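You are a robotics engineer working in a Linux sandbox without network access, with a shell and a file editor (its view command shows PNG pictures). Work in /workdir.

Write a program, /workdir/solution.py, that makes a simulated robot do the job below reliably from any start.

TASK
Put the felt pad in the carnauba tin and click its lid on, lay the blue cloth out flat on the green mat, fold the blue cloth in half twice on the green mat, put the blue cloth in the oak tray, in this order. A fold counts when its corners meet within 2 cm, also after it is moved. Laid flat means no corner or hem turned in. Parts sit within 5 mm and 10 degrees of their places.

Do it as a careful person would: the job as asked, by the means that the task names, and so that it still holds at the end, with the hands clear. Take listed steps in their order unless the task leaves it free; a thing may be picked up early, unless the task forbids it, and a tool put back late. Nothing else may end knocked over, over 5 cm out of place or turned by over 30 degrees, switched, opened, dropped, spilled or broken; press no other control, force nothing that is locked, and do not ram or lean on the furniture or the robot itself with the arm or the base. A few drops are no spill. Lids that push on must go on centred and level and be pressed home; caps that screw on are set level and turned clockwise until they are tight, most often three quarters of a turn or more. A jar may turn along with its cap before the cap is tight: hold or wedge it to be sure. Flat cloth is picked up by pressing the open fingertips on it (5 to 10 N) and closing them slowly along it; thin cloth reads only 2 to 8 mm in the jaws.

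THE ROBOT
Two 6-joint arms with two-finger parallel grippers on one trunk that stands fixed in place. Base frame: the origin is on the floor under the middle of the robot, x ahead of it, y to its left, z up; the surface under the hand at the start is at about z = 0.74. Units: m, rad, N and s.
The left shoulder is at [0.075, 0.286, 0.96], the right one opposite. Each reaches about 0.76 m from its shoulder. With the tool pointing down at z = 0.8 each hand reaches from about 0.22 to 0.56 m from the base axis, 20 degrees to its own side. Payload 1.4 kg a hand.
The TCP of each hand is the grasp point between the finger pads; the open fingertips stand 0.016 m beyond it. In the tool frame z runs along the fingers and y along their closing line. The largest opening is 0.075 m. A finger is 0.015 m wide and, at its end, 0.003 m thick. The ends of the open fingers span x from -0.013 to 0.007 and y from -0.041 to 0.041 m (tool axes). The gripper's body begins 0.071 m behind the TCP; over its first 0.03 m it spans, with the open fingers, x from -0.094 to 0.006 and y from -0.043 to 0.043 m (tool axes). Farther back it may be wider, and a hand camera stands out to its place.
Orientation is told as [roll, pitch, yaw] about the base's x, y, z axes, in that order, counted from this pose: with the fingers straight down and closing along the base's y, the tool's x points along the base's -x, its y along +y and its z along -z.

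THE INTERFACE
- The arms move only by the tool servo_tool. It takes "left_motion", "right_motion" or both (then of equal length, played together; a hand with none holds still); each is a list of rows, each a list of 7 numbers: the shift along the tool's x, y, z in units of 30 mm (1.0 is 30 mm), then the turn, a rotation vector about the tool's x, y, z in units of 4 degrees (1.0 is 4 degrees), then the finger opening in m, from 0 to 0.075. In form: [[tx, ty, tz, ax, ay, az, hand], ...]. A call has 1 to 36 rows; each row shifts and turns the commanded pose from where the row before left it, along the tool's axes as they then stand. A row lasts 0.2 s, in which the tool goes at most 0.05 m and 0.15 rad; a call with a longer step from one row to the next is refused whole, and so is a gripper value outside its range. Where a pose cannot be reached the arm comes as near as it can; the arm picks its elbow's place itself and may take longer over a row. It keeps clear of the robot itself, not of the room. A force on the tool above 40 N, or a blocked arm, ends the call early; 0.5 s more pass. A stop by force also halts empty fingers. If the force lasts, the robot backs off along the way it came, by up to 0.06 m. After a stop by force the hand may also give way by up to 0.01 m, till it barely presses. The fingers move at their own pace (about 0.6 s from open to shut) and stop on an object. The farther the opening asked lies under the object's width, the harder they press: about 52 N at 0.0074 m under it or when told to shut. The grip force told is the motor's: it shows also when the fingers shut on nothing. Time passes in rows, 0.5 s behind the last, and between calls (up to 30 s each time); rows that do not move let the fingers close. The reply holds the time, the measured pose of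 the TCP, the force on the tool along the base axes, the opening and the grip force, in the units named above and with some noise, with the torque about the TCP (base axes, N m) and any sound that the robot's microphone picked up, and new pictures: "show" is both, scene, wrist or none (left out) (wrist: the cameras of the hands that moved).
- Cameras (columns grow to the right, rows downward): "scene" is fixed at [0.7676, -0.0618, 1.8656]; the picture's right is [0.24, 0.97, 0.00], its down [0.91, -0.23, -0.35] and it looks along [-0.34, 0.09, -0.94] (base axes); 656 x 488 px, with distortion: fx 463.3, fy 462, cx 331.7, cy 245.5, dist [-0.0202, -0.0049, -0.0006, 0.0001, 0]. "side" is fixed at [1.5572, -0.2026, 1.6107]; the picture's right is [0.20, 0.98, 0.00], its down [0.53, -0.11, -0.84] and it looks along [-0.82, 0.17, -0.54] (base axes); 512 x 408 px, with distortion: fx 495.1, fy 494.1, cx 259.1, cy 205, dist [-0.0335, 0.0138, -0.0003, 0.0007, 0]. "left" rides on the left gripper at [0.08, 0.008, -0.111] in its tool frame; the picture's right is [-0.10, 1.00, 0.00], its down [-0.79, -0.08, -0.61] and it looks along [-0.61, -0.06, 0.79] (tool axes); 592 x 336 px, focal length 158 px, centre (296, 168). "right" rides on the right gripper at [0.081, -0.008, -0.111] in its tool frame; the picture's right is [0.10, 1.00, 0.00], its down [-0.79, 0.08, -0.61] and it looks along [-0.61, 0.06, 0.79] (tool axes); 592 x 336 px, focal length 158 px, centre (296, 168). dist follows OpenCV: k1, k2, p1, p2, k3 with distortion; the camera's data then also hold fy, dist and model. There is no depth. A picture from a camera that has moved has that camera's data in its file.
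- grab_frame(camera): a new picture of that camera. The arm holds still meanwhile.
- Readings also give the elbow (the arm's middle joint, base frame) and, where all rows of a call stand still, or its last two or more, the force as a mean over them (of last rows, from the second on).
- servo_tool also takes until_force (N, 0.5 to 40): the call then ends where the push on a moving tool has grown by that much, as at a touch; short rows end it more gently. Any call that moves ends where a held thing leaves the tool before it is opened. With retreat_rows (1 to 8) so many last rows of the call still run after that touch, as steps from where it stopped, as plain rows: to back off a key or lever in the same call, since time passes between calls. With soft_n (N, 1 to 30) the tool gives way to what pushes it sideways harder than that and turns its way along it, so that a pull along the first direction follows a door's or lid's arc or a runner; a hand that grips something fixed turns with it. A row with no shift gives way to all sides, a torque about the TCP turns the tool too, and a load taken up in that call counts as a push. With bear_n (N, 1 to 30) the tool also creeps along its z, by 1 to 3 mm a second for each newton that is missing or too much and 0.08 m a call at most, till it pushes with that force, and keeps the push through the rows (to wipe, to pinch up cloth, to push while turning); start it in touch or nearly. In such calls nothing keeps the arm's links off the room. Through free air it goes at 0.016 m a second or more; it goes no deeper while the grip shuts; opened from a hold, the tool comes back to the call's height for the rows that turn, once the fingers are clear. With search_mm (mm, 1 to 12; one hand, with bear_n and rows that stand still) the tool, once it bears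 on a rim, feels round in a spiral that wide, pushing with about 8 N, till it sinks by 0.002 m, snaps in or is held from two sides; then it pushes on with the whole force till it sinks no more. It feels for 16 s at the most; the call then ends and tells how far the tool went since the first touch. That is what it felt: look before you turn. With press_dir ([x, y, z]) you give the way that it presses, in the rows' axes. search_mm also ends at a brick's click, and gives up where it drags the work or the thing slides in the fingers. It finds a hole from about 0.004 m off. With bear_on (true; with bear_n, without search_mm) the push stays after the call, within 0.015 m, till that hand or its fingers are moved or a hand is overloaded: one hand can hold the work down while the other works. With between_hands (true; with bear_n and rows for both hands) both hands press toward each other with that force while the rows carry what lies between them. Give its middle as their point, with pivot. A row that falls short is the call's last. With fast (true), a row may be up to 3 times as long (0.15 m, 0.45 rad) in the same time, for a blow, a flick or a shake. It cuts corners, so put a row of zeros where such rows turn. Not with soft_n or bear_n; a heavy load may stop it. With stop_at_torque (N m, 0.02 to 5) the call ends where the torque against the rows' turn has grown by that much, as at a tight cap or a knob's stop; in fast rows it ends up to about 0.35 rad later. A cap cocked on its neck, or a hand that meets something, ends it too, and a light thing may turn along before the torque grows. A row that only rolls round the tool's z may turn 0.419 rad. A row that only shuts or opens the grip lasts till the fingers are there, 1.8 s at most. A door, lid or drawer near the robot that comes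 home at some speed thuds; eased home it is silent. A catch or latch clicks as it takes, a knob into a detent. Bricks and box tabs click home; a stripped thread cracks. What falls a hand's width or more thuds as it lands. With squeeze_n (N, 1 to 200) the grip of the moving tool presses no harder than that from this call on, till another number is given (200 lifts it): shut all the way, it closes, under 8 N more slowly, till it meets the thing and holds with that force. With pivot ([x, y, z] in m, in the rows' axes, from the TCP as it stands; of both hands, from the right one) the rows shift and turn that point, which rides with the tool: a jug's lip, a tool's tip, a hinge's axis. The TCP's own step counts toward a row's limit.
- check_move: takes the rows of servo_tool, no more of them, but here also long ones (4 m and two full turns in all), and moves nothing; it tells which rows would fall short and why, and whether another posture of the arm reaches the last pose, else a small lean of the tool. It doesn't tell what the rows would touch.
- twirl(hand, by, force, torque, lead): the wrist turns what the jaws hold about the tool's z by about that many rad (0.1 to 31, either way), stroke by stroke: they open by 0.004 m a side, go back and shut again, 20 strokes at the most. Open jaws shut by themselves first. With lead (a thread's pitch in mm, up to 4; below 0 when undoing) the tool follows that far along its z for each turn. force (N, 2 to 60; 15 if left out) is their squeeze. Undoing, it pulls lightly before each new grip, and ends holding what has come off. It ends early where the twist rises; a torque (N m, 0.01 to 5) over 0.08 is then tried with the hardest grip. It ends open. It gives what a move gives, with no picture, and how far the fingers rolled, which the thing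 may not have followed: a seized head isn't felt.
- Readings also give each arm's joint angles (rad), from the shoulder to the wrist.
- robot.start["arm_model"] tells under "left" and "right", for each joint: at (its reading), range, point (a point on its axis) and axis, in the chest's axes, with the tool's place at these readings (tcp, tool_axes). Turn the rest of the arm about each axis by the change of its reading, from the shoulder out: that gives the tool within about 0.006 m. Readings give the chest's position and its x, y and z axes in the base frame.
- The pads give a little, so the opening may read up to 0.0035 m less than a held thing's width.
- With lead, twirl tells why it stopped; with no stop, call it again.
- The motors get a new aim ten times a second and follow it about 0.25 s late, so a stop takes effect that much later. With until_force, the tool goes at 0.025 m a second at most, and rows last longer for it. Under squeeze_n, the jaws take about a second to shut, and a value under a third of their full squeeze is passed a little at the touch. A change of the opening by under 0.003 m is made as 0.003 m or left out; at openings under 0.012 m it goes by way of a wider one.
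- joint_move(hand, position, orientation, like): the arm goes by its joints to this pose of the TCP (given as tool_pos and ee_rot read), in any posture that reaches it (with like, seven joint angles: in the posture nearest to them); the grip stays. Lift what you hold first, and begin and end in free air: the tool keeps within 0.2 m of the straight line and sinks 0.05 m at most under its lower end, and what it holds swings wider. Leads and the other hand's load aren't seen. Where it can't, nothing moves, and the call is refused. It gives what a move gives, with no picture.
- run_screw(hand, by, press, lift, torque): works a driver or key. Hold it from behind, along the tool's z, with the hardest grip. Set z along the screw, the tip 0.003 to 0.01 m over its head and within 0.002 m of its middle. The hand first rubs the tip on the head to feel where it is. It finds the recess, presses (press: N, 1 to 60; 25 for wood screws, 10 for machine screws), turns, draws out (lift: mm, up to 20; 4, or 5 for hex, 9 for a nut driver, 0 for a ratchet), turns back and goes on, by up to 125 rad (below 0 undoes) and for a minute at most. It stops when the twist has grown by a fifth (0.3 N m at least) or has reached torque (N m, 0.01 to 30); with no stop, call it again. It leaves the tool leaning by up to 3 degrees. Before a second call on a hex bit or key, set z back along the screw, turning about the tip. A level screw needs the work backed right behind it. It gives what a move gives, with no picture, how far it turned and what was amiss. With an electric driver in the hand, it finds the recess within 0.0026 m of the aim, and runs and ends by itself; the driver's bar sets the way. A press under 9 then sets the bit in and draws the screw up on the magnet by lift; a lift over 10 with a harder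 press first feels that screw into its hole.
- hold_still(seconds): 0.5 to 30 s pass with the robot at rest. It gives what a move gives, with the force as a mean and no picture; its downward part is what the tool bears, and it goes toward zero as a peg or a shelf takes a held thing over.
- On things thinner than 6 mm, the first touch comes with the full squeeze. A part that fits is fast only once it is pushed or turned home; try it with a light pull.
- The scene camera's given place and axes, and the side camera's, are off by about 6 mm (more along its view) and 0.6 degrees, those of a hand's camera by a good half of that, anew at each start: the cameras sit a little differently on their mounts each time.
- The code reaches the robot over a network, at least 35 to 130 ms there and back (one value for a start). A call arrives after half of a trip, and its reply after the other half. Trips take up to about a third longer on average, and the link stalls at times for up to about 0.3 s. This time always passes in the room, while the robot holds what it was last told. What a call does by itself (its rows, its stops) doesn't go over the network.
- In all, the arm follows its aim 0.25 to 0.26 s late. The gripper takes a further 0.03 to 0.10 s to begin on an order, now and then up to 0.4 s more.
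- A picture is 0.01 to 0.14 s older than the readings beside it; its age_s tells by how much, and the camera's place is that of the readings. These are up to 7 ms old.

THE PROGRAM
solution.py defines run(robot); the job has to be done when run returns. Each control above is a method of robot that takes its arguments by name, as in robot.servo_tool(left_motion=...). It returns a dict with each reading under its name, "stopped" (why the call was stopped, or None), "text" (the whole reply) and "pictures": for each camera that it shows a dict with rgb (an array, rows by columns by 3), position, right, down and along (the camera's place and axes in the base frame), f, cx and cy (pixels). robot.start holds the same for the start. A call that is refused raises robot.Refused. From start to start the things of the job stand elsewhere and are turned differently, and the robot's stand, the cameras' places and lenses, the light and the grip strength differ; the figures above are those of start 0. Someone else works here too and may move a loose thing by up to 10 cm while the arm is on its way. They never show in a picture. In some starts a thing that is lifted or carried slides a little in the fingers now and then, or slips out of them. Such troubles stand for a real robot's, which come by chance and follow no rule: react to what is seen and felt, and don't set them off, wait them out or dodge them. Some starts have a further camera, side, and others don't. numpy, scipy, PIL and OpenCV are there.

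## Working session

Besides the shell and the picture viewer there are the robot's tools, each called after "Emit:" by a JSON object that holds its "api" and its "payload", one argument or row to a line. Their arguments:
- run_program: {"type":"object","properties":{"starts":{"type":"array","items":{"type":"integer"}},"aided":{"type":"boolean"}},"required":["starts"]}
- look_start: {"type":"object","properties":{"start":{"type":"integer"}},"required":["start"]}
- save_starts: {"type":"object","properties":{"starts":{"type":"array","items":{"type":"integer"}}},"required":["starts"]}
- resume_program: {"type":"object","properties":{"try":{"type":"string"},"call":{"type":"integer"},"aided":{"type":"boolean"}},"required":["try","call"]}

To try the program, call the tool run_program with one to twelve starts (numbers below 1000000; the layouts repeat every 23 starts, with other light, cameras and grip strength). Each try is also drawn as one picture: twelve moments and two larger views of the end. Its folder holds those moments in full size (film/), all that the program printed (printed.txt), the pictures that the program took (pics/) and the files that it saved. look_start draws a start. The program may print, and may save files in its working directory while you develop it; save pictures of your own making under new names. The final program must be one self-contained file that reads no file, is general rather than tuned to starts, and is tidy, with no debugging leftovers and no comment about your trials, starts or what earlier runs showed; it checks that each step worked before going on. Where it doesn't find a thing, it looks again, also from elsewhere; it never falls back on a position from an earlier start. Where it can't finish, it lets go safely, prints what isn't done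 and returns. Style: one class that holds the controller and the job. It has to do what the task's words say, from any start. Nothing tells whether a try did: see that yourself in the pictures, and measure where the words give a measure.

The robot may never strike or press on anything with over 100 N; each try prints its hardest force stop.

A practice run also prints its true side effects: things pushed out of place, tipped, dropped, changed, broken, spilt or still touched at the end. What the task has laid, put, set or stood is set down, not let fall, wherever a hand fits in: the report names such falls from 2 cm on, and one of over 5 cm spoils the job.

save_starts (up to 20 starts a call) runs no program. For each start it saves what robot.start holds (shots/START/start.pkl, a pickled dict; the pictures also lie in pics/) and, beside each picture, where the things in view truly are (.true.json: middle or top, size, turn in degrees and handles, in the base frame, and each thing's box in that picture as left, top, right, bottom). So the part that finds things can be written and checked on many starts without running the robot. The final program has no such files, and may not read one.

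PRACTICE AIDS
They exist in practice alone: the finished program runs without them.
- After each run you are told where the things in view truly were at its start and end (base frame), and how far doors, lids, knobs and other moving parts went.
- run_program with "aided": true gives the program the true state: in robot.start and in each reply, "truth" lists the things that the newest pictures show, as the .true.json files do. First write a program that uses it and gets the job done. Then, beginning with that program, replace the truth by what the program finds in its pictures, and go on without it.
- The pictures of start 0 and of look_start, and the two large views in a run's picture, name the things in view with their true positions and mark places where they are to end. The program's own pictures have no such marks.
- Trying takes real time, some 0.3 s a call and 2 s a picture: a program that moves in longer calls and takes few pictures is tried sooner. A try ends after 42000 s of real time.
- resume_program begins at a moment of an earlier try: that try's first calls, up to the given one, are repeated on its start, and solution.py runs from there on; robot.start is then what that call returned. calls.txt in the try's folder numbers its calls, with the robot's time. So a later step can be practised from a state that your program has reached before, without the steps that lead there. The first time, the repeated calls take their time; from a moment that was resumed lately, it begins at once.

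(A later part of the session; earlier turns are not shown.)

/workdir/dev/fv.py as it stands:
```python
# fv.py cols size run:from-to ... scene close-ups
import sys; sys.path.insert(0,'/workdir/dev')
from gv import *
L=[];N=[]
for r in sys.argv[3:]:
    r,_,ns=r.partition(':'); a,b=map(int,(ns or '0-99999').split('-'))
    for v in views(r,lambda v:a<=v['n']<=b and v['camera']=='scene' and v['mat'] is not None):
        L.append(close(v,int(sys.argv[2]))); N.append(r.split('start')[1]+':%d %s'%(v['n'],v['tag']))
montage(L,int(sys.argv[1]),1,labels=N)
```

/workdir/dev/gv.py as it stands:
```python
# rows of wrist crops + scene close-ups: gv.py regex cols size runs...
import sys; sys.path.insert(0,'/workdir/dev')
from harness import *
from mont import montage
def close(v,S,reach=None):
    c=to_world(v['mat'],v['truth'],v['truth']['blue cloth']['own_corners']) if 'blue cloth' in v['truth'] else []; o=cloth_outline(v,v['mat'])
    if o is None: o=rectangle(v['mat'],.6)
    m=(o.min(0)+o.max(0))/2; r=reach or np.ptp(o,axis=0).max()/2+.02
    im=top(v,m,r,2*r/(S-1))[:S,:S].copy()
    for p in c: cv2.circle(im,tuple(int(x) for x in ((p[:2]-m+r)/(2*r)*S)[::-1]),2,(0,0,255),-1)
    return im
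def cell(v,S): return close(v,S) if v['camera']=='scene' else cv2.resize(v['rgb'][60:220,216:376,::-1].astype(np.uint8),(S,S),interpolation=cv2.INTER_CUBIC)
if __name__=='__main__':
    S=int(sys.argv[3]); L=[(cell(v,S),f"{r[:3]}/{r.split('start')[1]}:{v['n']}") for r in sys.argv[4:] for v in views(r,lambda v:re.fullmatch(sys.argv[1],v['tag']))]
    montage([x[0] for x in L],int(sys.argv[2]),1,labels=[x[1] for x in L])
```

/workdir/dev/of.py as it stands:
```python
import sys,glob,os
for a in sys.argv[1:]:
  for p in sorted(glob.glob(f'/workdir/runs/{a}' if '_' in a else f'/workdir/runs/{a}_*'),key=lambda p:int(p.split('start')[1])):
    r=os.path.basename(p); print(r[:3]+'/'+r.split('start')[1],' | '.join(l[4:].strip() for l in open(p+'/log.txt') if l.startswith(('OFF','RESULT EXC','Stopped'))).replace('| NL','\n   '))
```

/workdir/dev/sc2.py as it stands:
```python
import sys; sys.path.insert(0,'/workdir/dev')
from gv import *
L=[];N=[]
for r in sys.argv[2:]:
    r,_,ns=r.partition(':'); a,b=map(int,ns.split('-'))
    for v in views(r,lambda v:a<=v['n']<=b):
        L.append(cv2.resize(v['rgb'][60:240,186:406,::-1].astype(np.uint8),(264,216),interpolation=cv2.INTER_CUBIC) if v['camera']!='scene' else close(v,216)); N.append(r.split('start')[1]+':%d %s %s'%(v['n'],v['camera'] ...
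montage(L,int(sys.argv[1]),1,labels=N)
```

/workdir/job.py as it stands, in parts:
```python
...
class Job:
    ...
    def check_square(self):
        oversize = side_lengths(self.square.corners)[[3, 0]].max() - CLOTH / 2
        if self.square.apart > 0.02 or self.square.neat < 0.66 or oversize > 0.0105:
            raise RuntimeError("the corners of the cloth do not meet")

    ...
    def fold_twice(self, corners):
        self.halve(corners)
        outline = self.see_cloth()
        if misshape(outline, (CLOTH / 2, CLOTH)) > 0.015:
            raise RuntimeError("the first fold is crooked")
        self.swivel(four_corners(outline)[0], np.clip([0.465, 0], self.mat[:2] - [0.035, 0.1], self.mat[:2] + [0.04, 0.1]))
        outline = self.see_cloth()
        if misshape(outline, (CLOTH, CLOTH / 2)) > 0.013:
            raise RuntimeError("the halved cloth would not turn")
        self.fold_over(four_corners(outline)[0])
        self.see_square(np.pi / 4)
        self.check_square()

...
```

Emit:
{"api": "run_program", "payload": {
  "starts": [230,231,233,235,236,238,240,241,243,244,246,249],
  "aided": true
}}

```text
start 230: the program ran to its end; ended at 958 s after 507 calls; force stops 1, the hardest at 40 N; side effects: none; picture: runs/204_start230/film.png
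truly, at the start (base frame, m): felt pad middle [0.379, -0.412, 0.757], turned 95.0 degrees; carnauba tin lid middle [0.506, -0.334, 0.765], turned 5.0 degrees; blue cloth middle [0.497, 0.381, 0.759], its own corners [[0.464, 0.439, 0.741], [0.408, 0.352, 0.753], [0.602, 0.358, 0.741], [0.563, 0.501, 0.741]], 25% lying open; green mat top [0.47, 0.02, 0.74], turned -90.0 degrees; oak tray top [0.355, -0.394, 0.748], turned 95.0 degrees; oak tray middle [0.397, -0.39, 0.756], turned 95.0 degrees; carnauba wax tin middle [0.515, -0.429, 0.769], turned 95.0 degrees
truly, at the end (base frame, m): felt pad middle [0.516, -0.431, 0.777], turned 98.0 degrees; carnauba tin lid middle [0.517, -0.43, 0.787], turned -7.0 degrees; blue cloth middle [0.426, 0.006, 0.745], its own corners [[0.274, -0.16, 0.749], [0.56, -0.112, 0.749], [0.539, 0.172, 0.748], [0.285, 0.125, 0.748]], 80% lying open; green mat top [0.47, 0.02, 0.74], turned -90.0 degrees; oak tray top [0.355, -0.394, 0.748], turned 95.0 degrees; oak tray middle [0.397, -0.39, 0.756], turned 95.0 degrees; carnauba wax tin middle [0.517, -0.43, 0.769], turned 96.0 degrees
EXC Exception('cap') real 2862 cpu 13

start 231: the program ran to its end; ended at 969 s after 509 calls; force stops 1, the hardest at 40 N; side effects: none; picture: runs/204_start231/film.png
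truly, at the start (base frame, m): felt pad middle [0.47, -0.484, 0.757], turned -41.0 degrees; carnauba tin lid middle [0.431, -0.628, 0.765], turned -131.0 degrees; blue cloth middle [0.507, 0.168, 0.761], its own corners [[0.46, 0.208, 0.741], [0.419, 0.128, 0.759], [0.609, 0.141, 0.741], [0.541, 0.289, 0.741]], 24% lying open; green mat top [0.52, -0.13, 0.74], turned -90.0 degrees; oak tray top [0.499, -0.48, 0.748], turned -41.0 degrees; carnauba wax tin middle [0.359, -0.566, 0.769], turned -41.0 degrees; oak tray middle [0.472, -0.512, 0.756], turned -41.0 degrees
truly, at the end (base frame, m): felt pad middle [0.361, -0.566, 0.777], turned -58.0 degrees; carnauba tin lid middle [0.36, -0.566, 0.787], turned -74.0 degrees; blue cloth middle [0.421, -0.095, 0.743], its own corners [[0.565, 0.072, 0.742], [0.55, -0.24, 0.75], [0.331, -0.245, 0.754], [0.335, 0.033, 0.775]], 75% lying open; green mat top [0.52, -0.13, 0.74], turned -90.0 degrees; oak tray top [0.499, -0.48, 0.748], turned -41.0 degrees; carnauba wax tin middle [0.36, -0.566, 0.769], turned -41.0 degrees; oak tray middle [0.472, -0.512, 0.756], turned -41.0 degrees
EXC Exception('cap') real 2321 cpu 14

start 233: the program ran to its end; ended at 966 s after 544 calls; force stops 0; side effects: none; picture: runs/204_start233/film.png
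truly, at the start (base frame, m): felt pad middle [0.401, -0.523, 0.757], turned -14.0 degrees; carnauba tin lid middle [0.432, -0.669, 0.765], turned -104.0 degrees; blue cloth middle [0.461, 0.138, 0.758], its own corners [[0.41, 0.177, 0.741], [0.369, 0.083, 0.746], [0.565, 0.102, 0.741], [0.507, 0.263, 0.741]], 27% lying open; green mat top [0.42, -0.18, 0.74], turned -90.0 degrees; oak tray top [0.426, -0.506, 0.748], turned -14.0 degrees; carnauba wax tin middle [0.34, -0.646, 0.769], turned -14.0 degrees; oak tray middle [0.416, -0.547, 0.756], turned -14.0 degrees
truly, at the end (base frame, m): felt pad middle [0.434, -0.647, 0.777], turned -28.0 degrees; carnauba tin lid middle [0.432, -0.646, 0.787], turned -81.0 degrees; blue cloth middle [0.459, -0.078, 0.746], its own corners [[0.408, -0.008, 0.753], [0.396, 0.006, 0.748], [0.615, -0.019, 0.742], [0.605, -0.02, 0.753]], 39% lying open; green mat top [0.42, -0.18, 0.74], turned -90.0 degrees; oak tray top [0.516, -0.505, 0.748], turned -13.0 degrees; carnauba wax tin middle [0.432, -0.646, 0.769], turned -10.0 degrees; oak tray middle [0.506, -0.546, 0.756], turned -13.0 degrees
EXC Exception('cap') real 2574 cpu 13

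start 235: the program ran to its end; ended at 608 s after 370 calls; force stops 0; side effects: none; picture: runs/204_start235/film.png
truly, at the start (base frame, m): felt pad middle [0.457, -0.479, 0.757], turned -21.0 degrees; carnauba tin lid middle [0.469, -0.628, 0.765], turned -111.0 degrees; blue cloth middle [0.556, 0.204, 0.76], its own corners [[0.527, 0.264, 0.741], [0.475, 0.183, 0.753], [0.625, 0.195, 0.741], [0.6, 0.321, 0.741]], 22% lying open; green mat top [0.52, -0.13, 0.74], turned -90.0 degrees; oak tray top [0.483, -0.466, 0.748], turned -21.0 degrees; carnauba wax tin middle [0.38, -0.593, 0.769], turned -21.0 degrees; oak tray middle [0.468, -0.505, 0.756], turned -21.0 degrees
truly, at the end (base frame, m): felt pad middle [0.394, -0.603, 0.777], turned -42.0 degrees; carnauba tin lid middle [0.393, -0.601, 0.787], turned -70.0 degrees; blue cloth middle [0.496, -0.46, 0.752], its own corners [[0.453, -0.362, 0.758], [0.459, -0.36, 0.761], [0.461, -0.354, 0.753], [0.46, -0.357, 0.751]], 26% lying open; green mat top [0.52, -0.13, 0.74], turned -90.0 degrees; oak tray top [0.494, -0.471, 0.748], turned -20.0 degrees; carnauba wax tin middle [0.393, -0.601, 0.769], turned -18.0 degrees; oak tray middle [0.48, -0.51, 0.756], turned -20.0 degrees
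 real 1302 cpu 13

start 236: the program ran to its end; ended at 751 s after 447 calls; force stops 0; side effects: none; picture: runs/204_start236/film.png
truly, at the start (base frame, m): felt pad middle [0.442, -0.314, 0.757], turned 86.0 degrees; carnauba tin lid middle [0.579, -0.257, 0.765], turned -4.0 degrees; blue cloth middle [0.55, 0.362, 0.76], its own corners [[0.511, 0.409, 0.741], [0.453, 0.322, 0.748], [0.643, 0.351, 0.741], [0.58, 0.49, 0.741]], 23% lying open; green mat top [0.47, 0.02, 0.74], turned -90.0 degrees; oak tray top [0.421, -0.293, 0.748], turned 86.0 degrees; oak tray middle [0.463, -0.295, 0.756], turned 86.0 degrees; carnauba wax tin middle [0.574, -0.352, 0.769], turned 86.0 degrees
truly, at the end (base frame, m): felt pad middle [0.561, -0.354, 0.777], turned 84.0 degrees; carnauba tin lid middle [0.561, -0.356, 0.787], turned -15.0 degrees; blue cloth middle [0.415, -0.298, 0.752], its own corners [[0.501, -0.223, 0.749], [0.501, -0.225, 0.754], [0.503, -0.232, 0.755], [0.492, -0.229, 0.759]], 26% lying open; green mat top [0.47, 0.02, 0.74], turned -90.0 degrees; oak tray top [0.408, -0.295, 0.748], turned 86.0 degrees; oak tray middle [0.449, -0.298, 0.756], turned 86.0 degrees
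 real 1951 cpu 13

start 238: the program ran to its end; ended at 983 s after 577 calls; force stops 0; side effects: none; picture: runs/204_start238/film.png
truly, at the start (base frame, m): felt pad middle [0.447, -0.412, 0.757], turned -5.0 degrees; carnauba tin lid middle [0.499, -0.552, 0.765], turned -95.0 degrees; blue cloth middle [0.511, 0.252, 0.758], its own corners [[0.465, 0.295, 0.741], [0.431, 0.206, 0.763], [0.603, 0.267, 0.741], [0.583, 0.37, 0.741]], 25% lying open; green mat top [0.47, -0.03, 0.74], turned -90.0 degrees; oak tray top [0.469, -0.392, 0.748], turned -5.0 degrees; carnauba wax tin middle [0.405, -0.543, 0.769], turned -5.0 degrees; oak tray middle [0.465, -0.434, 0.756], turned -5.0 degrees
truly, at the end (base frame, m): felt pad middle [0.502, -0.545, 0.777], turned -23.0 degrees; carnauba tin lid middle [0.5, -0.545, 0.787], turned -72.0 degrees; blue cloth middle [0.439, 0.002, 0.743], its own corners [[0.596, 0.168, 0.746], [0.584, -0.149, 0.762], [0.282, -0.16, 0.748], [0.277, 0.154, 0.745]], 94% lying open; green mat top [0.47, -0.03, 0.74], turned -90.0 degrees; oak tray top [0.56, -0.393, 0.748], turned -5.0 degrees; carnauba wax tin middle [0.5, -0.545, 0.769], turned -3.0 degrees; oak tray middle [0.557, -0.435, 0.756], turned -5.0 degrees
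EXC Exception('cap') real 2663 cpu 15

start 240: the program ran to its end; ended at 860 s after 510 calls; force stops 0; side effects: none; picture: runs/204_start240/film.png
truly, at the start (base frame, m): felt pad middle [0.414, -0.396, 0.757], turned 37.0 degrees; carnauba tin lid middle [0.546, -0.465, 0.765], turned -53.0 degrees; blue cloth middle [0.516, 0.183, 0.759], its own corners [[0.48, 0.238, 0.741], [0.416, 0.174, 0.743], [0.593, 0.181, 0.741], [0.618, 0.275, 0.741]], 23% lying open; green mat top [0.47, -0.13, 0.74], turned -90.0 degrees; oak tray top [0.417, -0.366, 0.748], turned 37.0 degrees; carnauba wax tin middle [0.47, -0.522, 0.769], turned 37.0 degrees; oak tray middle [0.442, -0.4, 0.756], turned 37.0 degrees
truly, at the end (base frame, m): felt pad middle [0.474, -0.521, 0.777], turned 26.0 degrees; carnauba tin lid middle [0.472, -0.522, 0.787], turned -63.0 degrees; blue cloth middle [0.422, -0.368, 0.753], its own corners [[0.45, -0.262, 0.755], [0.438, -0.263, 0.749], [0.44, -0.262, 0.751], [0.459, -0.262, 0.749]], 26% lying open; green mat top [0.47, -0.13, 0.74], turned -90.0 degrees; oak tray top [0.418, -0.366, 0.748], turned 36.0 degrees; carnauba wax tin middle [0.472, -0.522, 0.769], turned 39.0 degrees; oak tray middle [0.443, -0.4, 0.756], turned 36.0 degrees
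 real 2326 cpu 14

start 241: the program ran to its end; ended at 911 s after 509 calls; force stops 0; side effects: none; picture: runs/204_start241/film.png
truly, at the start (base frame, m): felt pad middle [0.442, -0.253, 0.757], turned 67.0 degrees; carnauba tin lid middle [0.59, -0.246, 0.765], turned -23.0 degrees; blue cloth middle [0.518, 0.39, 0.757], its own corners [[0.458, 0.41, 0.741], [0.441, 0.318, 0.75], [0.608, 0.396, 0.741], [0.552, 0.52, 0.745]], 24% lying open; green mat top [0.47, 0.02, 0.74], turned -90.0 degrees; oak tray top [0.429, -0.226, 0.748], turned 67.0 degrees; oak tray middle [0.468, -0.242, 0.756], turned 67.0 degrees; carnauba wax tin middle [0.553, -0.333, 0.769], turned 67.0 degrees
truly, at the end (base frame, m): felt pad middle [0.558, -0.345, 0.777], turned 65.0 degrees; carnauba tin lid middle [0.556, -0.345, 0.787], turned -33.0 degrees; blue cloth middle [0.44, -0.224, 0.753], its own corners [[0.405, -0.117, 0.751], [0.415, -0.128, 0.757], [0.417, -0.127, 0.763], [0.404, -0.113, 0.749]], 26% lying open; green mat top [0.47, 0.02, 0.74], turned -90.0 degrees; oak tray top [0.433, -0.234, 0.748], turned 66.0 degrees
 real 2698 cpu 14

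start 243: the program ran to its end; ended at 963 s after 559 calls; force stops 0; side effects: none; picture: runs/204_start243/film.png
truly, at the start (base frame, m): felt pad middle [0.328, -0.411, 0.757], turned -20.0 degrees; carnauba tin lid middle [0.343, -0.559, 0.765], turned -110.0 degrees; blue cloth middle [0.406, 0.218, 0.76], its own corners [[0.371, 0.271, 0.741], [0.316, 0.19, 0.751], [0.481, 0.223, 0.741], [0.467, 0.327, 0.741]], 22% lying open; green mat top [0.42, -0.13, 0.74], turned -90.0 degrees; oak tray top [0.354, -0.397, 0.748], turned -20.0 degrees; oak tray middle [0.34, -0.436, 0.756], turned -20.0 degrees; carnauba wax tin middle [0.254, -0.526, 0.769], turned -20.0 degrees
truly, at the end (base frame, m): felt pad middle [0.379, -0.585, 0.777], turned -42.0 degrees; carnauba tin lid middle [0.377, -0.585, 0.787], turned -87.0 degrees; blue cloth middle [0.606, -0.095, 0.75], its own corners [[0.457, -0.18, 0.741], [0.644, -0.22, 0.741], [0.639, 0.06, 0.751], [0.644, 0.023, 0.741]], 43% lying open; green mat top [0.42, -0.13, 0.74], turned -90.0 degrees; oak tray top [0.474, -0.453, 0.748], turned -19.0 degrees; carnauba wax tin middle [0.377, -0.585, 0.769], turned -17.0 degrees; oak tray middle [0.46, -0.492, 0.756], turned -19.0 degrees
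EXC Exception('cap') real 2756 cpu 14

start 244: the program ran to its end; ended at 972 s after 564 calls; force stops 0; side effects: none; picture: runs/204_start244/film.png
truly, at the start (base frame, m): felt pad middle [0.479, -0.42, 0.757], turned 168.0 degrees; carnauba tin lid middle [0.444, -0.275, 0.765], turned 78.0 degrees; blue cloth middle [0.562, 0.357, 0.758], its own corners [[0.541, 0.427, 0.741], [0.474, 0.355, 0.743], [0.642, 0.36, 0.741], [0.65, 0.439, 0.741]], 23% lying open; green mat top [0.52, 0.02, 0.74], turned -90.0 degrees; oak tray top [0.455, -0.437, 0.748], turned 168.0 degrees; oak tray middle [0.464, -0.396, 0.756], turned 168.0 degrees; carnauba wax tin middle [0.537, -0.296, 0.769], turned 168.0 degrees
truly, at the end (base frame, m): felt pad middle [0.555, -0.309, 0.777], turned -180.0 degrees; carnauba tin lid middle [0.556, -0.308, 0.787], turned 29.0 degrees; blue cloth middle [0.475, -0.451, 0.754], its own corners [[0.413, -0.359, 0.753], [0.41, -0.363, 0.753], [0.408, -0.369, 0.754], [0.414, -0.36, 0.749]], 24% lying open; green mat top [0.52, 0.02, 0.74], turned -90.0 degrees; oak tray top [0.466, -0.447, 0.748], turned 165.0 degrees; oak tray middle [0.477, -0.406, 0.756], turned 165.0 degrees
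 real 2534 cpu 15

start 246: the program ran to its end; ended at 1002 s after 544 calls; force stops 0; side effects: none; picture: runs/204_start246/film.png
truly, at the start (base frame, m): felt pad middle [0.563, -0.334, 0.757], turned -63.0 degrees; carnauba tin lid middle [0.472, -0.453, 0.765], turned -153.0 degrees; blue cloth middle [0.628, 0.244, 0.757], its own corners [[0.571, 0.268, 0.741], [0.553, 0.182, 0.758], [0.742, 0.267, 0.741], [0.665, 0.367, 0.741]], 27% lying open; green mat top [0.57, -0.13, 0.74], turned -90.0 degrees; oak tray top [0.591, -0.342, 0.748], turned -63.0 degrees; carnauba wax tin middle [0.43, -0.368, 0.769], turned -63.0 degrees; oak tray middle [0.554, -0.361, 0.756], turned -63.0 degrees
truly, at the end (base frame, m): felt pad middle [0.37, -0.523, 0.777], turned -102.0 degrees; carnauba tin lid middle [0.371, -0.525, 0.787], turned 172.0 degrees; blue cloth middle [0.583, -0.482, 0.764], its own corners [[0.638, -0.4, 0.778], [0.635, -0.388, 0.764], [0.634, -0.389, 0.766], [0.645, -0.401, 0.773]], 24% lying open; green mat top [0.57, -0.13, 0.74], turned -90.0 degrees; oak tray top [0.536, -0.528, 0.748], turned -74.0 degrees; carnauba wax tin middle [0.371, -0.525, 0.769], turned -95.0 degrees; oak tray middle [0.496, -0.54, 0.756], turned -74.0 degrees
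EXC Exception('cap') real 2663 cpu 18

start 249: the program ran to its end; ended at 966 s after 517 calls; force stops 0; side effects: none; picture: runs/204_start249/film.png
truly, at the start (base frame, m): felt pad middle [0.569, -0.421, 0.757], turned -125.0 degrees; carnauba tin lid middle [0.422, -0.398, 0.765], turned 145.0 degrees; blue cloth middle [0.524, 0.27, 0.759], its own corners [[0.464, 0.305, 0.741], [0.443, 0.212, 0.759], [0.613, 0.292, 0.741], [0.567, 0.392, 0.741]], 26% lying open; green mat top [0.52, -0.13, 0.74], turned -90.0 degrees; oak tray top [0.575, -0.45, 0.748], turned -125.0 degrees; carnauba wax tin middle [0.476, -0.32, 0.769], turned -125.0 degrees; oak tray middle [0.541, -0.426, 0.756], turned -125.0 degrees
truly, at the end (base frame, m): felt pad middle [0.479, -0.374, 0.777], turned -102.0 degrees; carnauba tin lid middle [0.478, -0.374, 0.787], turned 157.0 degrees; blue cloth middle [0.521, -0.105, 0.742], its own corners [[0.39, -0.29, 0.741], [0.695, -0.236, 0.752], [0.658, 0.076, 0.743], [0.344, 0.031, 0.75]], 96% lying open; green mat top [0.52, -0.13, 0.74], turned -90.0 degrees; oak tray top [0.576, -0.504, 0.748], turned -125.0 degrees; carnauba wax tin middle [0.478, -0.374, 0.769], turned -125.0 degrees; oak tray middle [0.542, -0.48, 0.756], turned -125.0 degrees
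EXC Exception('cap') real 2216 cpu 15
```

```bash
cd /workdir; python dev/of.py 204 | sed 's/ | / /g; s/the corners of the cloth do not meet/NOMEET/g; s/the first fold is crooked/CROOK/g'; grep -H "passed its limit" runs/204_*/log.txt | cut -c1-200
```

```text
204/230 t92 [0,0,18] 3H50% 3x?ai70(87o./56u.) 21ao21(../51u.) 21C25(../68u.) 30Uo28(60o./50o25o) 21+ai35(60o./..) 30+ao22(63o./..) 31C21(48o./..) 21Uo35(../38o30o) 30+ai22(../59u.) 32C22(../60u.) 30Uo30(57o./35o20o) 21+ai44(45u./..) 30ao21(61o./16o.) 31C21(51o./..) 21Uo40(../44o26o) 30+ai29(.50u/53u.) 29C31(.54o/56u.) 2H31% 2~ao56% 30+ai17(.19o/34o.) 24C19(.19o/36o.) 30ai24(../37o44o) LT EXC Exception('cap')
204/231 t89 [0,0,18] 3+H37% 30ao50(48u./72u60o) 01ai11(35o./..) 16C12(37o./..) 11C12(36o./..) FP13(37o./..) 32Ui27(50o27o/38o.) 01ao13(../29o.) NP11(../34o.) 16C8(../21o.) FP10(../25o.) 32+ai12(../26o.) 15C13(../22o.) NP10(../20o.) 32Uo24(24u./51o49o) 24C23(23u./23o19o) 14C21(22u./24o19o) FP18(21u./31o22o) NP15(20u./31o21o) FP17(19u./30o22o) NP15(18u./29o21o) 10C14(20u./28o21o) 32ao22(22u./16o.) 14C22(23u./16o.) FP18(21u./25o19o) NP15(19u./24o19o) FP16(19u./22o19o) 32ao22(23u./..) 15C21(22u./.16o) FP18(21u./21o23o) NP17(19u./22o17o) FP17(20u./21o18o) 32Ui37(.31o/25o.) LT EXC Exception('cap')
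204/233 t90 [0,0,18] 3H46% 3xai70(93o43o/..) 21ao15(.22o/..) 19C10(.19o/..) 14C9 NP8(.16o/..) 11C6 Q-17 FP7 NP6 
    #212 t379 z[1,2,1,21] 0.98 sk0 mid l-4 r-1 f1 #234 [[-7,-11,21],[3,-1,1]] m7 sw #241  m7 s [[0,2,1],[12,-7,21]] h4 l2.8/12 [22,12] [23,17] h2 r2.7/12 e [[-2,0]] t0.2 o[[-10,7,1],[-13,11,10]] #295 saw 22 n90 s[-5,3] =17/20 [[0,2,1],[-10,8,1],[-12,12,10]] NOMEET xH23% 1+H39% 1xao50% 2~ai44(47o./46o.) Q39(../48o59o) 12ai9 NP5 FP5 
    #428 t799 z[1,2,1,8] 0.97 sk-5 mid l-1 r0 f1 #450 [[-5,-2,2],[-5,6,13]] m9 sw #462  m9 s [[-7,-4,11],[1,-5,2]] h4 l2.8/13 [30,11] [25,22] h3 r2.0/0 h3 r1.1/0 h3 r1.4/0 the finger would not go under the hem LT EXC Exception('cap')
204/235 t123 [0,0,18] xH38% ~~ai69% 23+ao9 FP5 NP3 Q-14 NP4 FP4 NP4 FP4 
    #247 t406 z[1,1,3,1] 0.97 sk6 mid l-1 r-2 f1 #270 [[-2,9,0],[1,-6,3]] m6 sw #277  m8 s [[6,2,3],[10,1,0]] h4 l3.1/8 [18,16] [17,24] h3 r3.4/18 e [[4,-6]] t0.2 o[[-1,3,10],[-7,7,6]] #337 saw 18 n86 s[-5,5] =11/12 [[6,2,3],[1,2,10],[-4,7,7]] STOW li 11 w1.8/50 #358 saw 18 n85 s[-4,-4] =12/13 [[4,-1,2],[-3,0,9],[-8,4,7]] DONE t593
204/236 t92 [0,0,18] 3+H33% ~xai56% 21ao27(../.23u) 30ai12 NP5 FP6 
    #193 t331 z[4,8,1,3] 0.98 sk-7 midWAD l4 r-2 f1 #211 [] m59 CROOK 30+ai20 NP10 FP4 
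    #267 t450 z[9,8,1,5] 0.98 sk-4 midWAD l3 r-1 f1 #284 [] m55 CROOK 30ai11 NP4 FP4 
    #327 t556 z[8,8,1,9] 0.98 sk2 mid l2 r1 f1 #349 [[2,0,4],[0,0,7]] m5 sw #356  m3 s [[1,1,7],[0,1,2]] h4 l2.7/12 [29,11] [23,24] h4 r2.7/7 e [[5,0]] t0.1 o[[12,0,5],[3,7,10]] #413 saw 16 n93 s[4,1] =12/13 [[1,2,3],[12,1,5],[2,7,10]] STOW li 11 w3.1/12 #435 saw 11 n89 s[3,-1] =10/14 [[0,-2,5],[3,-9,6],[-8,-7,10]] DONE t735
204/238 t87 [0,0,18] 3+?H21% xH33% 10ai34% x0ai55% 03ao13 NP5 FP4 Q16 FP6 NP5 FP5 NP5 
    #269 t456 z[1,1,1,4] 0.97 sk7 mid l-3 r0 f1 #295 [[6,-2,4],[0,-1,2]] m6 sw #302  m6 s [[1,0,1],[3,6,5]] h2 l2.9/8 [35,15] [25,23] h2 r2.5/8 e [[0,5]] t0.1 o[[2,21,0],[-17,27,5]] #363 saw 19 n59 s[6,-19] =33/33 [[-3,3,0],[3,22,1],[-14,30,6]] NOMEET xH24% 3H37% 32ao67% 01ai29(30o./..) 32ao19(50o./..) 27C19(53o./..) 01Uo28(../40o41o) 32+ai15(../32o.) 21C9 14C10 NP9 FP8 32ai11(../16o.) LT EXC Exception('cap')
204/240 t91 [0,0,18] 3H39% 31ai53% 21ao9 FP5 NP3 
    #169 t275 z[1,2,4,7] 0.98 sk0 mid l1 r-2 f1 #191 [[0,5,9],[-4,4,3]] m4 sw #198  m5 s [[-4,-2,3],[-3,0,7]] h6 l2.9/9 [21,20] [15,25] h1 r2.7/9 e [[-1,7]] t0.2 o[[25,-31,0],[12,-25,18]] #259 saw 47 n90 s[22,7] =40/40 [[-4,-3,3],[28,-28,0],[14,-24,18]] NOMEET xH19% ~H34% ~1ao62% 30ai9(.18o/..) NP4 FP4 Q-15 FP5 NP5 
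    #391 t660 z[1,10,6,13] 0.97 sk-2 mid l-9 r0 f1 #413 [[-15,-8,10],[-1,1,11]] m6 sw #420  m7 s [[0,-1,7],[6,-14,10]] h6 l2.9/8 [19,7] [28,24] h1 r2.7/8 e [[1,2]] t0.2 o[[-22,-14,32],[-27,-8,36]] #477 saw 12 n88 s[-5,3] =16/17 [[-1,-1,3],[13,-10,0],[9,-6,7]] STOW li 17 w3.6/15 #498 saw 17 n91 s[2,8] =20/20 [[1,0,2],[17,-10,0],[10,-4,6]] DONE t841
204/241 t122 [0,0,18] 3H35% 30?ao33% ~~ai49% 31+ao44% xxai52% 3H39% 3xai61% 21++ao42(62o./23o.) Q44(../57o32o) 23ai12(../.26o) 17C9 NP6 FP7 NP6 FP7 10C6 
    #382 t691 z[3,16,6,5] 0.97 sk6 mid l-4 r1 f1 #404 [[-7,-19,18],[0,1,4]] m8 sw #411  m7 s [[-1,0,4],[18,-10,19]] h2 l3.1/8 [20,14] [20,13] h2 r3.1/14 e [[-2,5]] t0.1 o[[-4,-8,6],[-3,-8,15]] #470 saw 9 n87 s[-3,-2] =9/17 [[0,0,2],[-3,-8,6],[-2,-8,15]] STOW li 9 li 10 w1.9/43 #497 saw 17 n82 s[-4,-6] =18/23 [[-4,-2,2],[-8,-16,8],[-6,-17,14]] DONE t891
204/243 t87 [0,0,18] xH27% 20+?ao31% ~0ai60% 10+ao31(.86o/.31u) Q26(96o37u/..) 37C27(99o42o/..) 03ao18(19u54u/..) 26C20(.57u/..) 12+Uo38(../48o43o) 03+ai18(../.38o) 26C12(../.19o) 17C7 NP7 FP7 NP7 11C4 
    #358 t614 z[1,21,2,4] 0.98 sk1 mid l-7 r1 f1 #383 [[-10,-7,19],[3,5,1]] m10 sw #390  m9 s [[-5,4,1],[6,-13,19]] h4 l3.1/8 [30,15] [24,26] h2 r3.1/8 e [[-1,1]] t0.2 o[[1,-2,4],[-12,11,3]] #442 saw 22 n92 s[-5,5] =18/18 [[-4,3,1],[1,-2,4],[-13,10,3]] NOMEET xH22% 3H26% 2~ai23% 21ao48% 30ai41% 31ao43% LT EXC Exception('cap')
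204/244 t95 [0,0,18] xH24% ~0ai38% x0ao59% 21ai7 NP4 FP4 NP3 FP4 Q-19 FP7 NP3 FP5 
    #255 t439 z[2,1,16,1] 0.98 sk-8 mid l-1 r0 f1 #278 [[-4,1,8],[-1,-5,0]] m6 sw #285  m5 s [[-6,2,0],[1,-4,10]] h2 l3.0/7 [30,14] [26,21] h4 r2.5/7 e [[0,2]] t0.2 o[[-5,-8,29],[-9,4,20]] #340 saw 5 n63 s[-3,-11] =15/16 [[-6,2,0],[9,1,-1],[-5,6,5]] NOMEET xH19% 1H28% 23ai8 NP4 FP4 NP2 FP3 
    #435 t753 z[9,7,1,1] 1.0 sk4 mid l1 r0 f1 #460 [[1,-2,5],[4,-1,6]] m7 sw #467  m10 s [[1,5,7],[2,1,4]] h2 l3.0/7 [28,22] [24,24] h3 r2.9/8 e [[-1,1]] t0.2 o[[2,9,3],[-1,9,5]] #525 saw 5 n91 s[-3,-1] =9/10 [[3,4,6],[1,9,3],[-2,9,5]] STOW li 9 li 10 w4.6/20 #552 saw 15 n77 s[-10,-3] =10/11 [[1,2,4],[-4,3,4],[-10,4,5]] DONE t953
204/246 t91 [0,0,18] ~H32% ~0?ao40% 10ai44% ~0ao47% 30ai66% 3xao57% 0H38% 03+ai22(.16o/..) 15C20 NP5 FP5 Q-125(../21u.) Q27(../.19u) Q35(../31u.) Q34(../48o.) 30ai17 14C5 NP4 Q-14 NP3 FP8 NP3 FP4 
    #414 t787 z[1,2,1,4] 0.96 sk0 mid l2 r-1 f1 #437 [[5,1,2],[0,1,2]] m6 sw #446  m6 s [[-1,0,2],[0,5,1]] h3 l3.0/8 [31,20] [26,19] h2 r3.0/9 e [[-1,5]] t0.4 o[[9,8,7],[4,8,10]] #501 saw 8 n88 s[4,-4] =13/13 [[-1,0,2],[10,7,5],[9,5,8]] STOW li 13 w2.2/0 w2.2/0 w2.6/7 #543 saw 3 n28 s[-6,-9] =16/19 [[-1,-1,2],[5,-16,9],[-1,-12,14]] the corner of the folded cloth could not be taken LT EXC Exception('cap')
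204/249 t97 [0,0,18] 3+H37% 32ao38% 3~ai51% 30ao66(26u25u/.64o) Q57(26u38o/35u.) 01+ao12 16C12 NP8 FP6 9C10 01Ui18(51o37o/..) 21C17(.33o/..) 14C18(.34o/..) FP18(20o37o/..) NP16(23o34o/..) 32ao12 FP6 NP4 FP6 Q15 NP5 FP5 
    #395 t748 z[1,11,4,12] 0.97 sk-1 mid l3 r2 f1 #416 [] m53 CROOK 30+ai12 NP9 FP7 21+ao12 14C11 FP7 LT EXC Exception('cap')
runs/204_start230/log.txt:#406 t758+1.2 sweep l[0.52  0.149 0.743] F[0 0 1] w38.0 g0 r[ 0.539 -0.095  0.773] F[ 0  1 -1] w37.7 g0 stopped in row 3 (left hand): the force on the tool passed its limit a
runs/204_start231/log.txt:#233 t406+1.4 sweep l[0.597 0.019 0.746] F[0 0 1] w38.0 g0 r[ 0.609 -0.235  0.776] F[ 1  1 -2] w38.0 g0 stopped in row 3 (left hand): the force on the tool passed its limit a
```

```bash
cd /workdir && python dev/fv.py 7 215 204_start230:100-400 204_start231:100-330 && sleep 1
```

```text
(no output)
```

View /workdir/view/m.png

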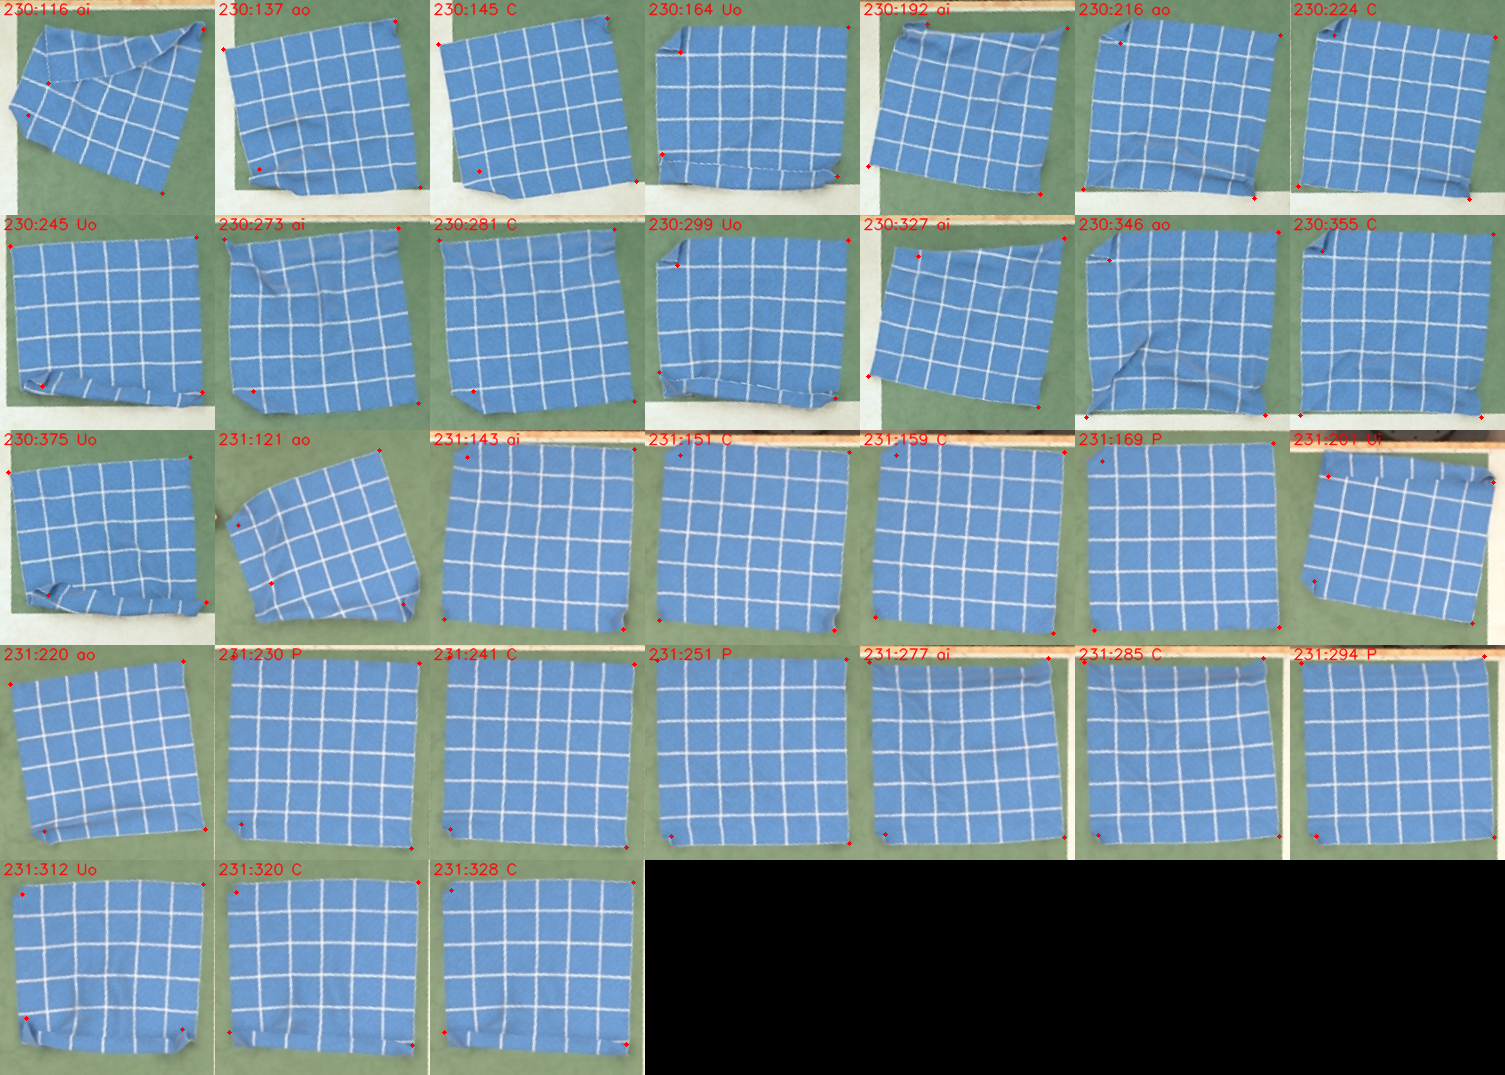

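```bash
cd /workdir && grep -A48 "OFF li 13" runs/204_start246/log.txt | cut -c1-120 | grep -v "^ "; python dev/sc2.py 4 204_start246:495-545
```

```text
OFF li 13
#509 t951+5.7 hover r[ 0.632 -0.249  0.799] F[1 0 0] w38.1 g0 
#510 t952+0.8 sweep r[ 0.633 -0.249  0.774] F[-4  0  3] w38.1 g0 
#511 t952+0.9 settle r[ 0.635 -0.25   0.774] F[-2  0  4] w38.1 g0 
#512 t953+1.0 settle r[ 0.637 -0.25   0.773] F[-4  2  9] w38.1 g0 
#513 t955+1.4 sweep r[ 0.638 -0.252  0.762] F[ 1  2 14] w38.1 g0 
#514 t956+1.5 sweep r[ 0.642 -0.251  0.756] F[-2  0 13] w8.5 g0 
#515 t958+1.3 sweep r[ 0.642 -0.251  0.756] F[-1  0 15] w5.2 g0 
#516 t959+1.2 sweep r[ 0.643 -0.252  0.756] F[ 1  1 14] w2.2 g0 
#517 t960+1.2 sweep r[ 0.642 -0.249  0.765] F[-6  0  7] w2.2 g0 
#518 t961+1.0 sweep r[ 0.641 -0.249  0.767] F[ 0 -1  3] w2.2 g0 
OFF w2.2/0
#519 t962+1.2 sweep r[ 0.636 -0.248  0.771] F[0 0 3] w48.1 g0 
#520 t963+1.0 settle r[ 0.637 -0.247  0.771] F[ 0 -2  6] w48.1 g0 
#521 t964+1.0 settle r[ 0.637 -0.247  0.771] F[ 0 -2  9] w48.1 g0 
#522 t966+1.3 sweep r[ 0.639 -0.251  0.758] F[ 1  0 14] w48.1 g0 
#523 t967+1.8 sweep r[ 0.644 -0.249  0.752] F[-2 -1 12] w7.0 g0 
#524 t968+1.2 sweep r[ 0.646 -0.25   0.751] F[-2 -1 15] w4.1 g0 
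#525 t970+1.6 sweep r[ 0.646 -0.25   0.75 ] F[ 0  0 14] w2.2 g0 
#526 t971+0.9 sweep r[ 0.647 -0.248  0.762] F[ 1 -4  7] w2.2 g0 
#527 t972+1.0 sweep r[ 0.644 -0.244  0.767] F[ 1 -3  2] w2.2 g0 
OFF w2.2/0
#528 t973+1.3 sweep r[ 0.634 -0.241  0.762] F[ 0  0 -1] w61.8 g0 
#529 t974+1.1 settle r[ 0.635 -0.234  0.765] F[-4  0  0] w61.8 g0 
#530 t975+0.9 settle r[ 0.637 -0.235  0.77 ] F[ 3  0 -2] w61.8 g0 
#531 t977+1.4 sweep r[ 0.638 -0.239  0.754] F[ 3  1 10] w61.8 g0 
#532 t979+2.3 sweep r[ 0.643 -0.234  0.747] F[-1 -3 10] w7.4 g2 
#533 t980+1.3 sweep r[ 0.644 -0.234  0.747] F[-2 -2 11] w5.2 g0 
#534 t982+1.5 sweep r[ 0.644 -0.234  0.747] F[ 0 -2 12] w2.6 g8 
#535 t983+1.1 sweep r[ 0.645 -0.23   0.754] F[-4 -1  4] w2.6 g7 
#536 t984+0.9 sweep r[ 0.641 -0.215  0.762] F[1 0 0] w2.6 g7 
OFF w2.6/7
#537 t992+7.9 sweep r[ 0.539 -0.517  0.804] F[-2  4 12] w2.2 g7 
#538 t993+1.3 sweep r[ 0.541 -0.514  0.815] F[-4 14 24] w2.2 g7  the right forearm leant on something, up to 13 N
#539 t994+1.0 sweep r[ 0.541 -0.514  0.815] F[-4 12 25] w30.3 g0 
#540 t995+1.0 sweep r[ 0.52  -0.547  0.816] F[7 6 9] w30.0 g0 
#541 t996+0.7 aim_here r[ 0.521 -0.544  0.818] F[0 2 0] w30.3 g0 
#542 t1002+6.4 park r[ 0.181 -0.548  0.977] F[ 1 -1  0] w75.1 g0 
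OFF #543 saw 3 n28 s[-6,-9] =16/19 [[-1,-1,2],[5,-16,9],[-1,-12,14]]
OFF the corner of the folded cloth could not be taken
Traceback (most recent call last):
```

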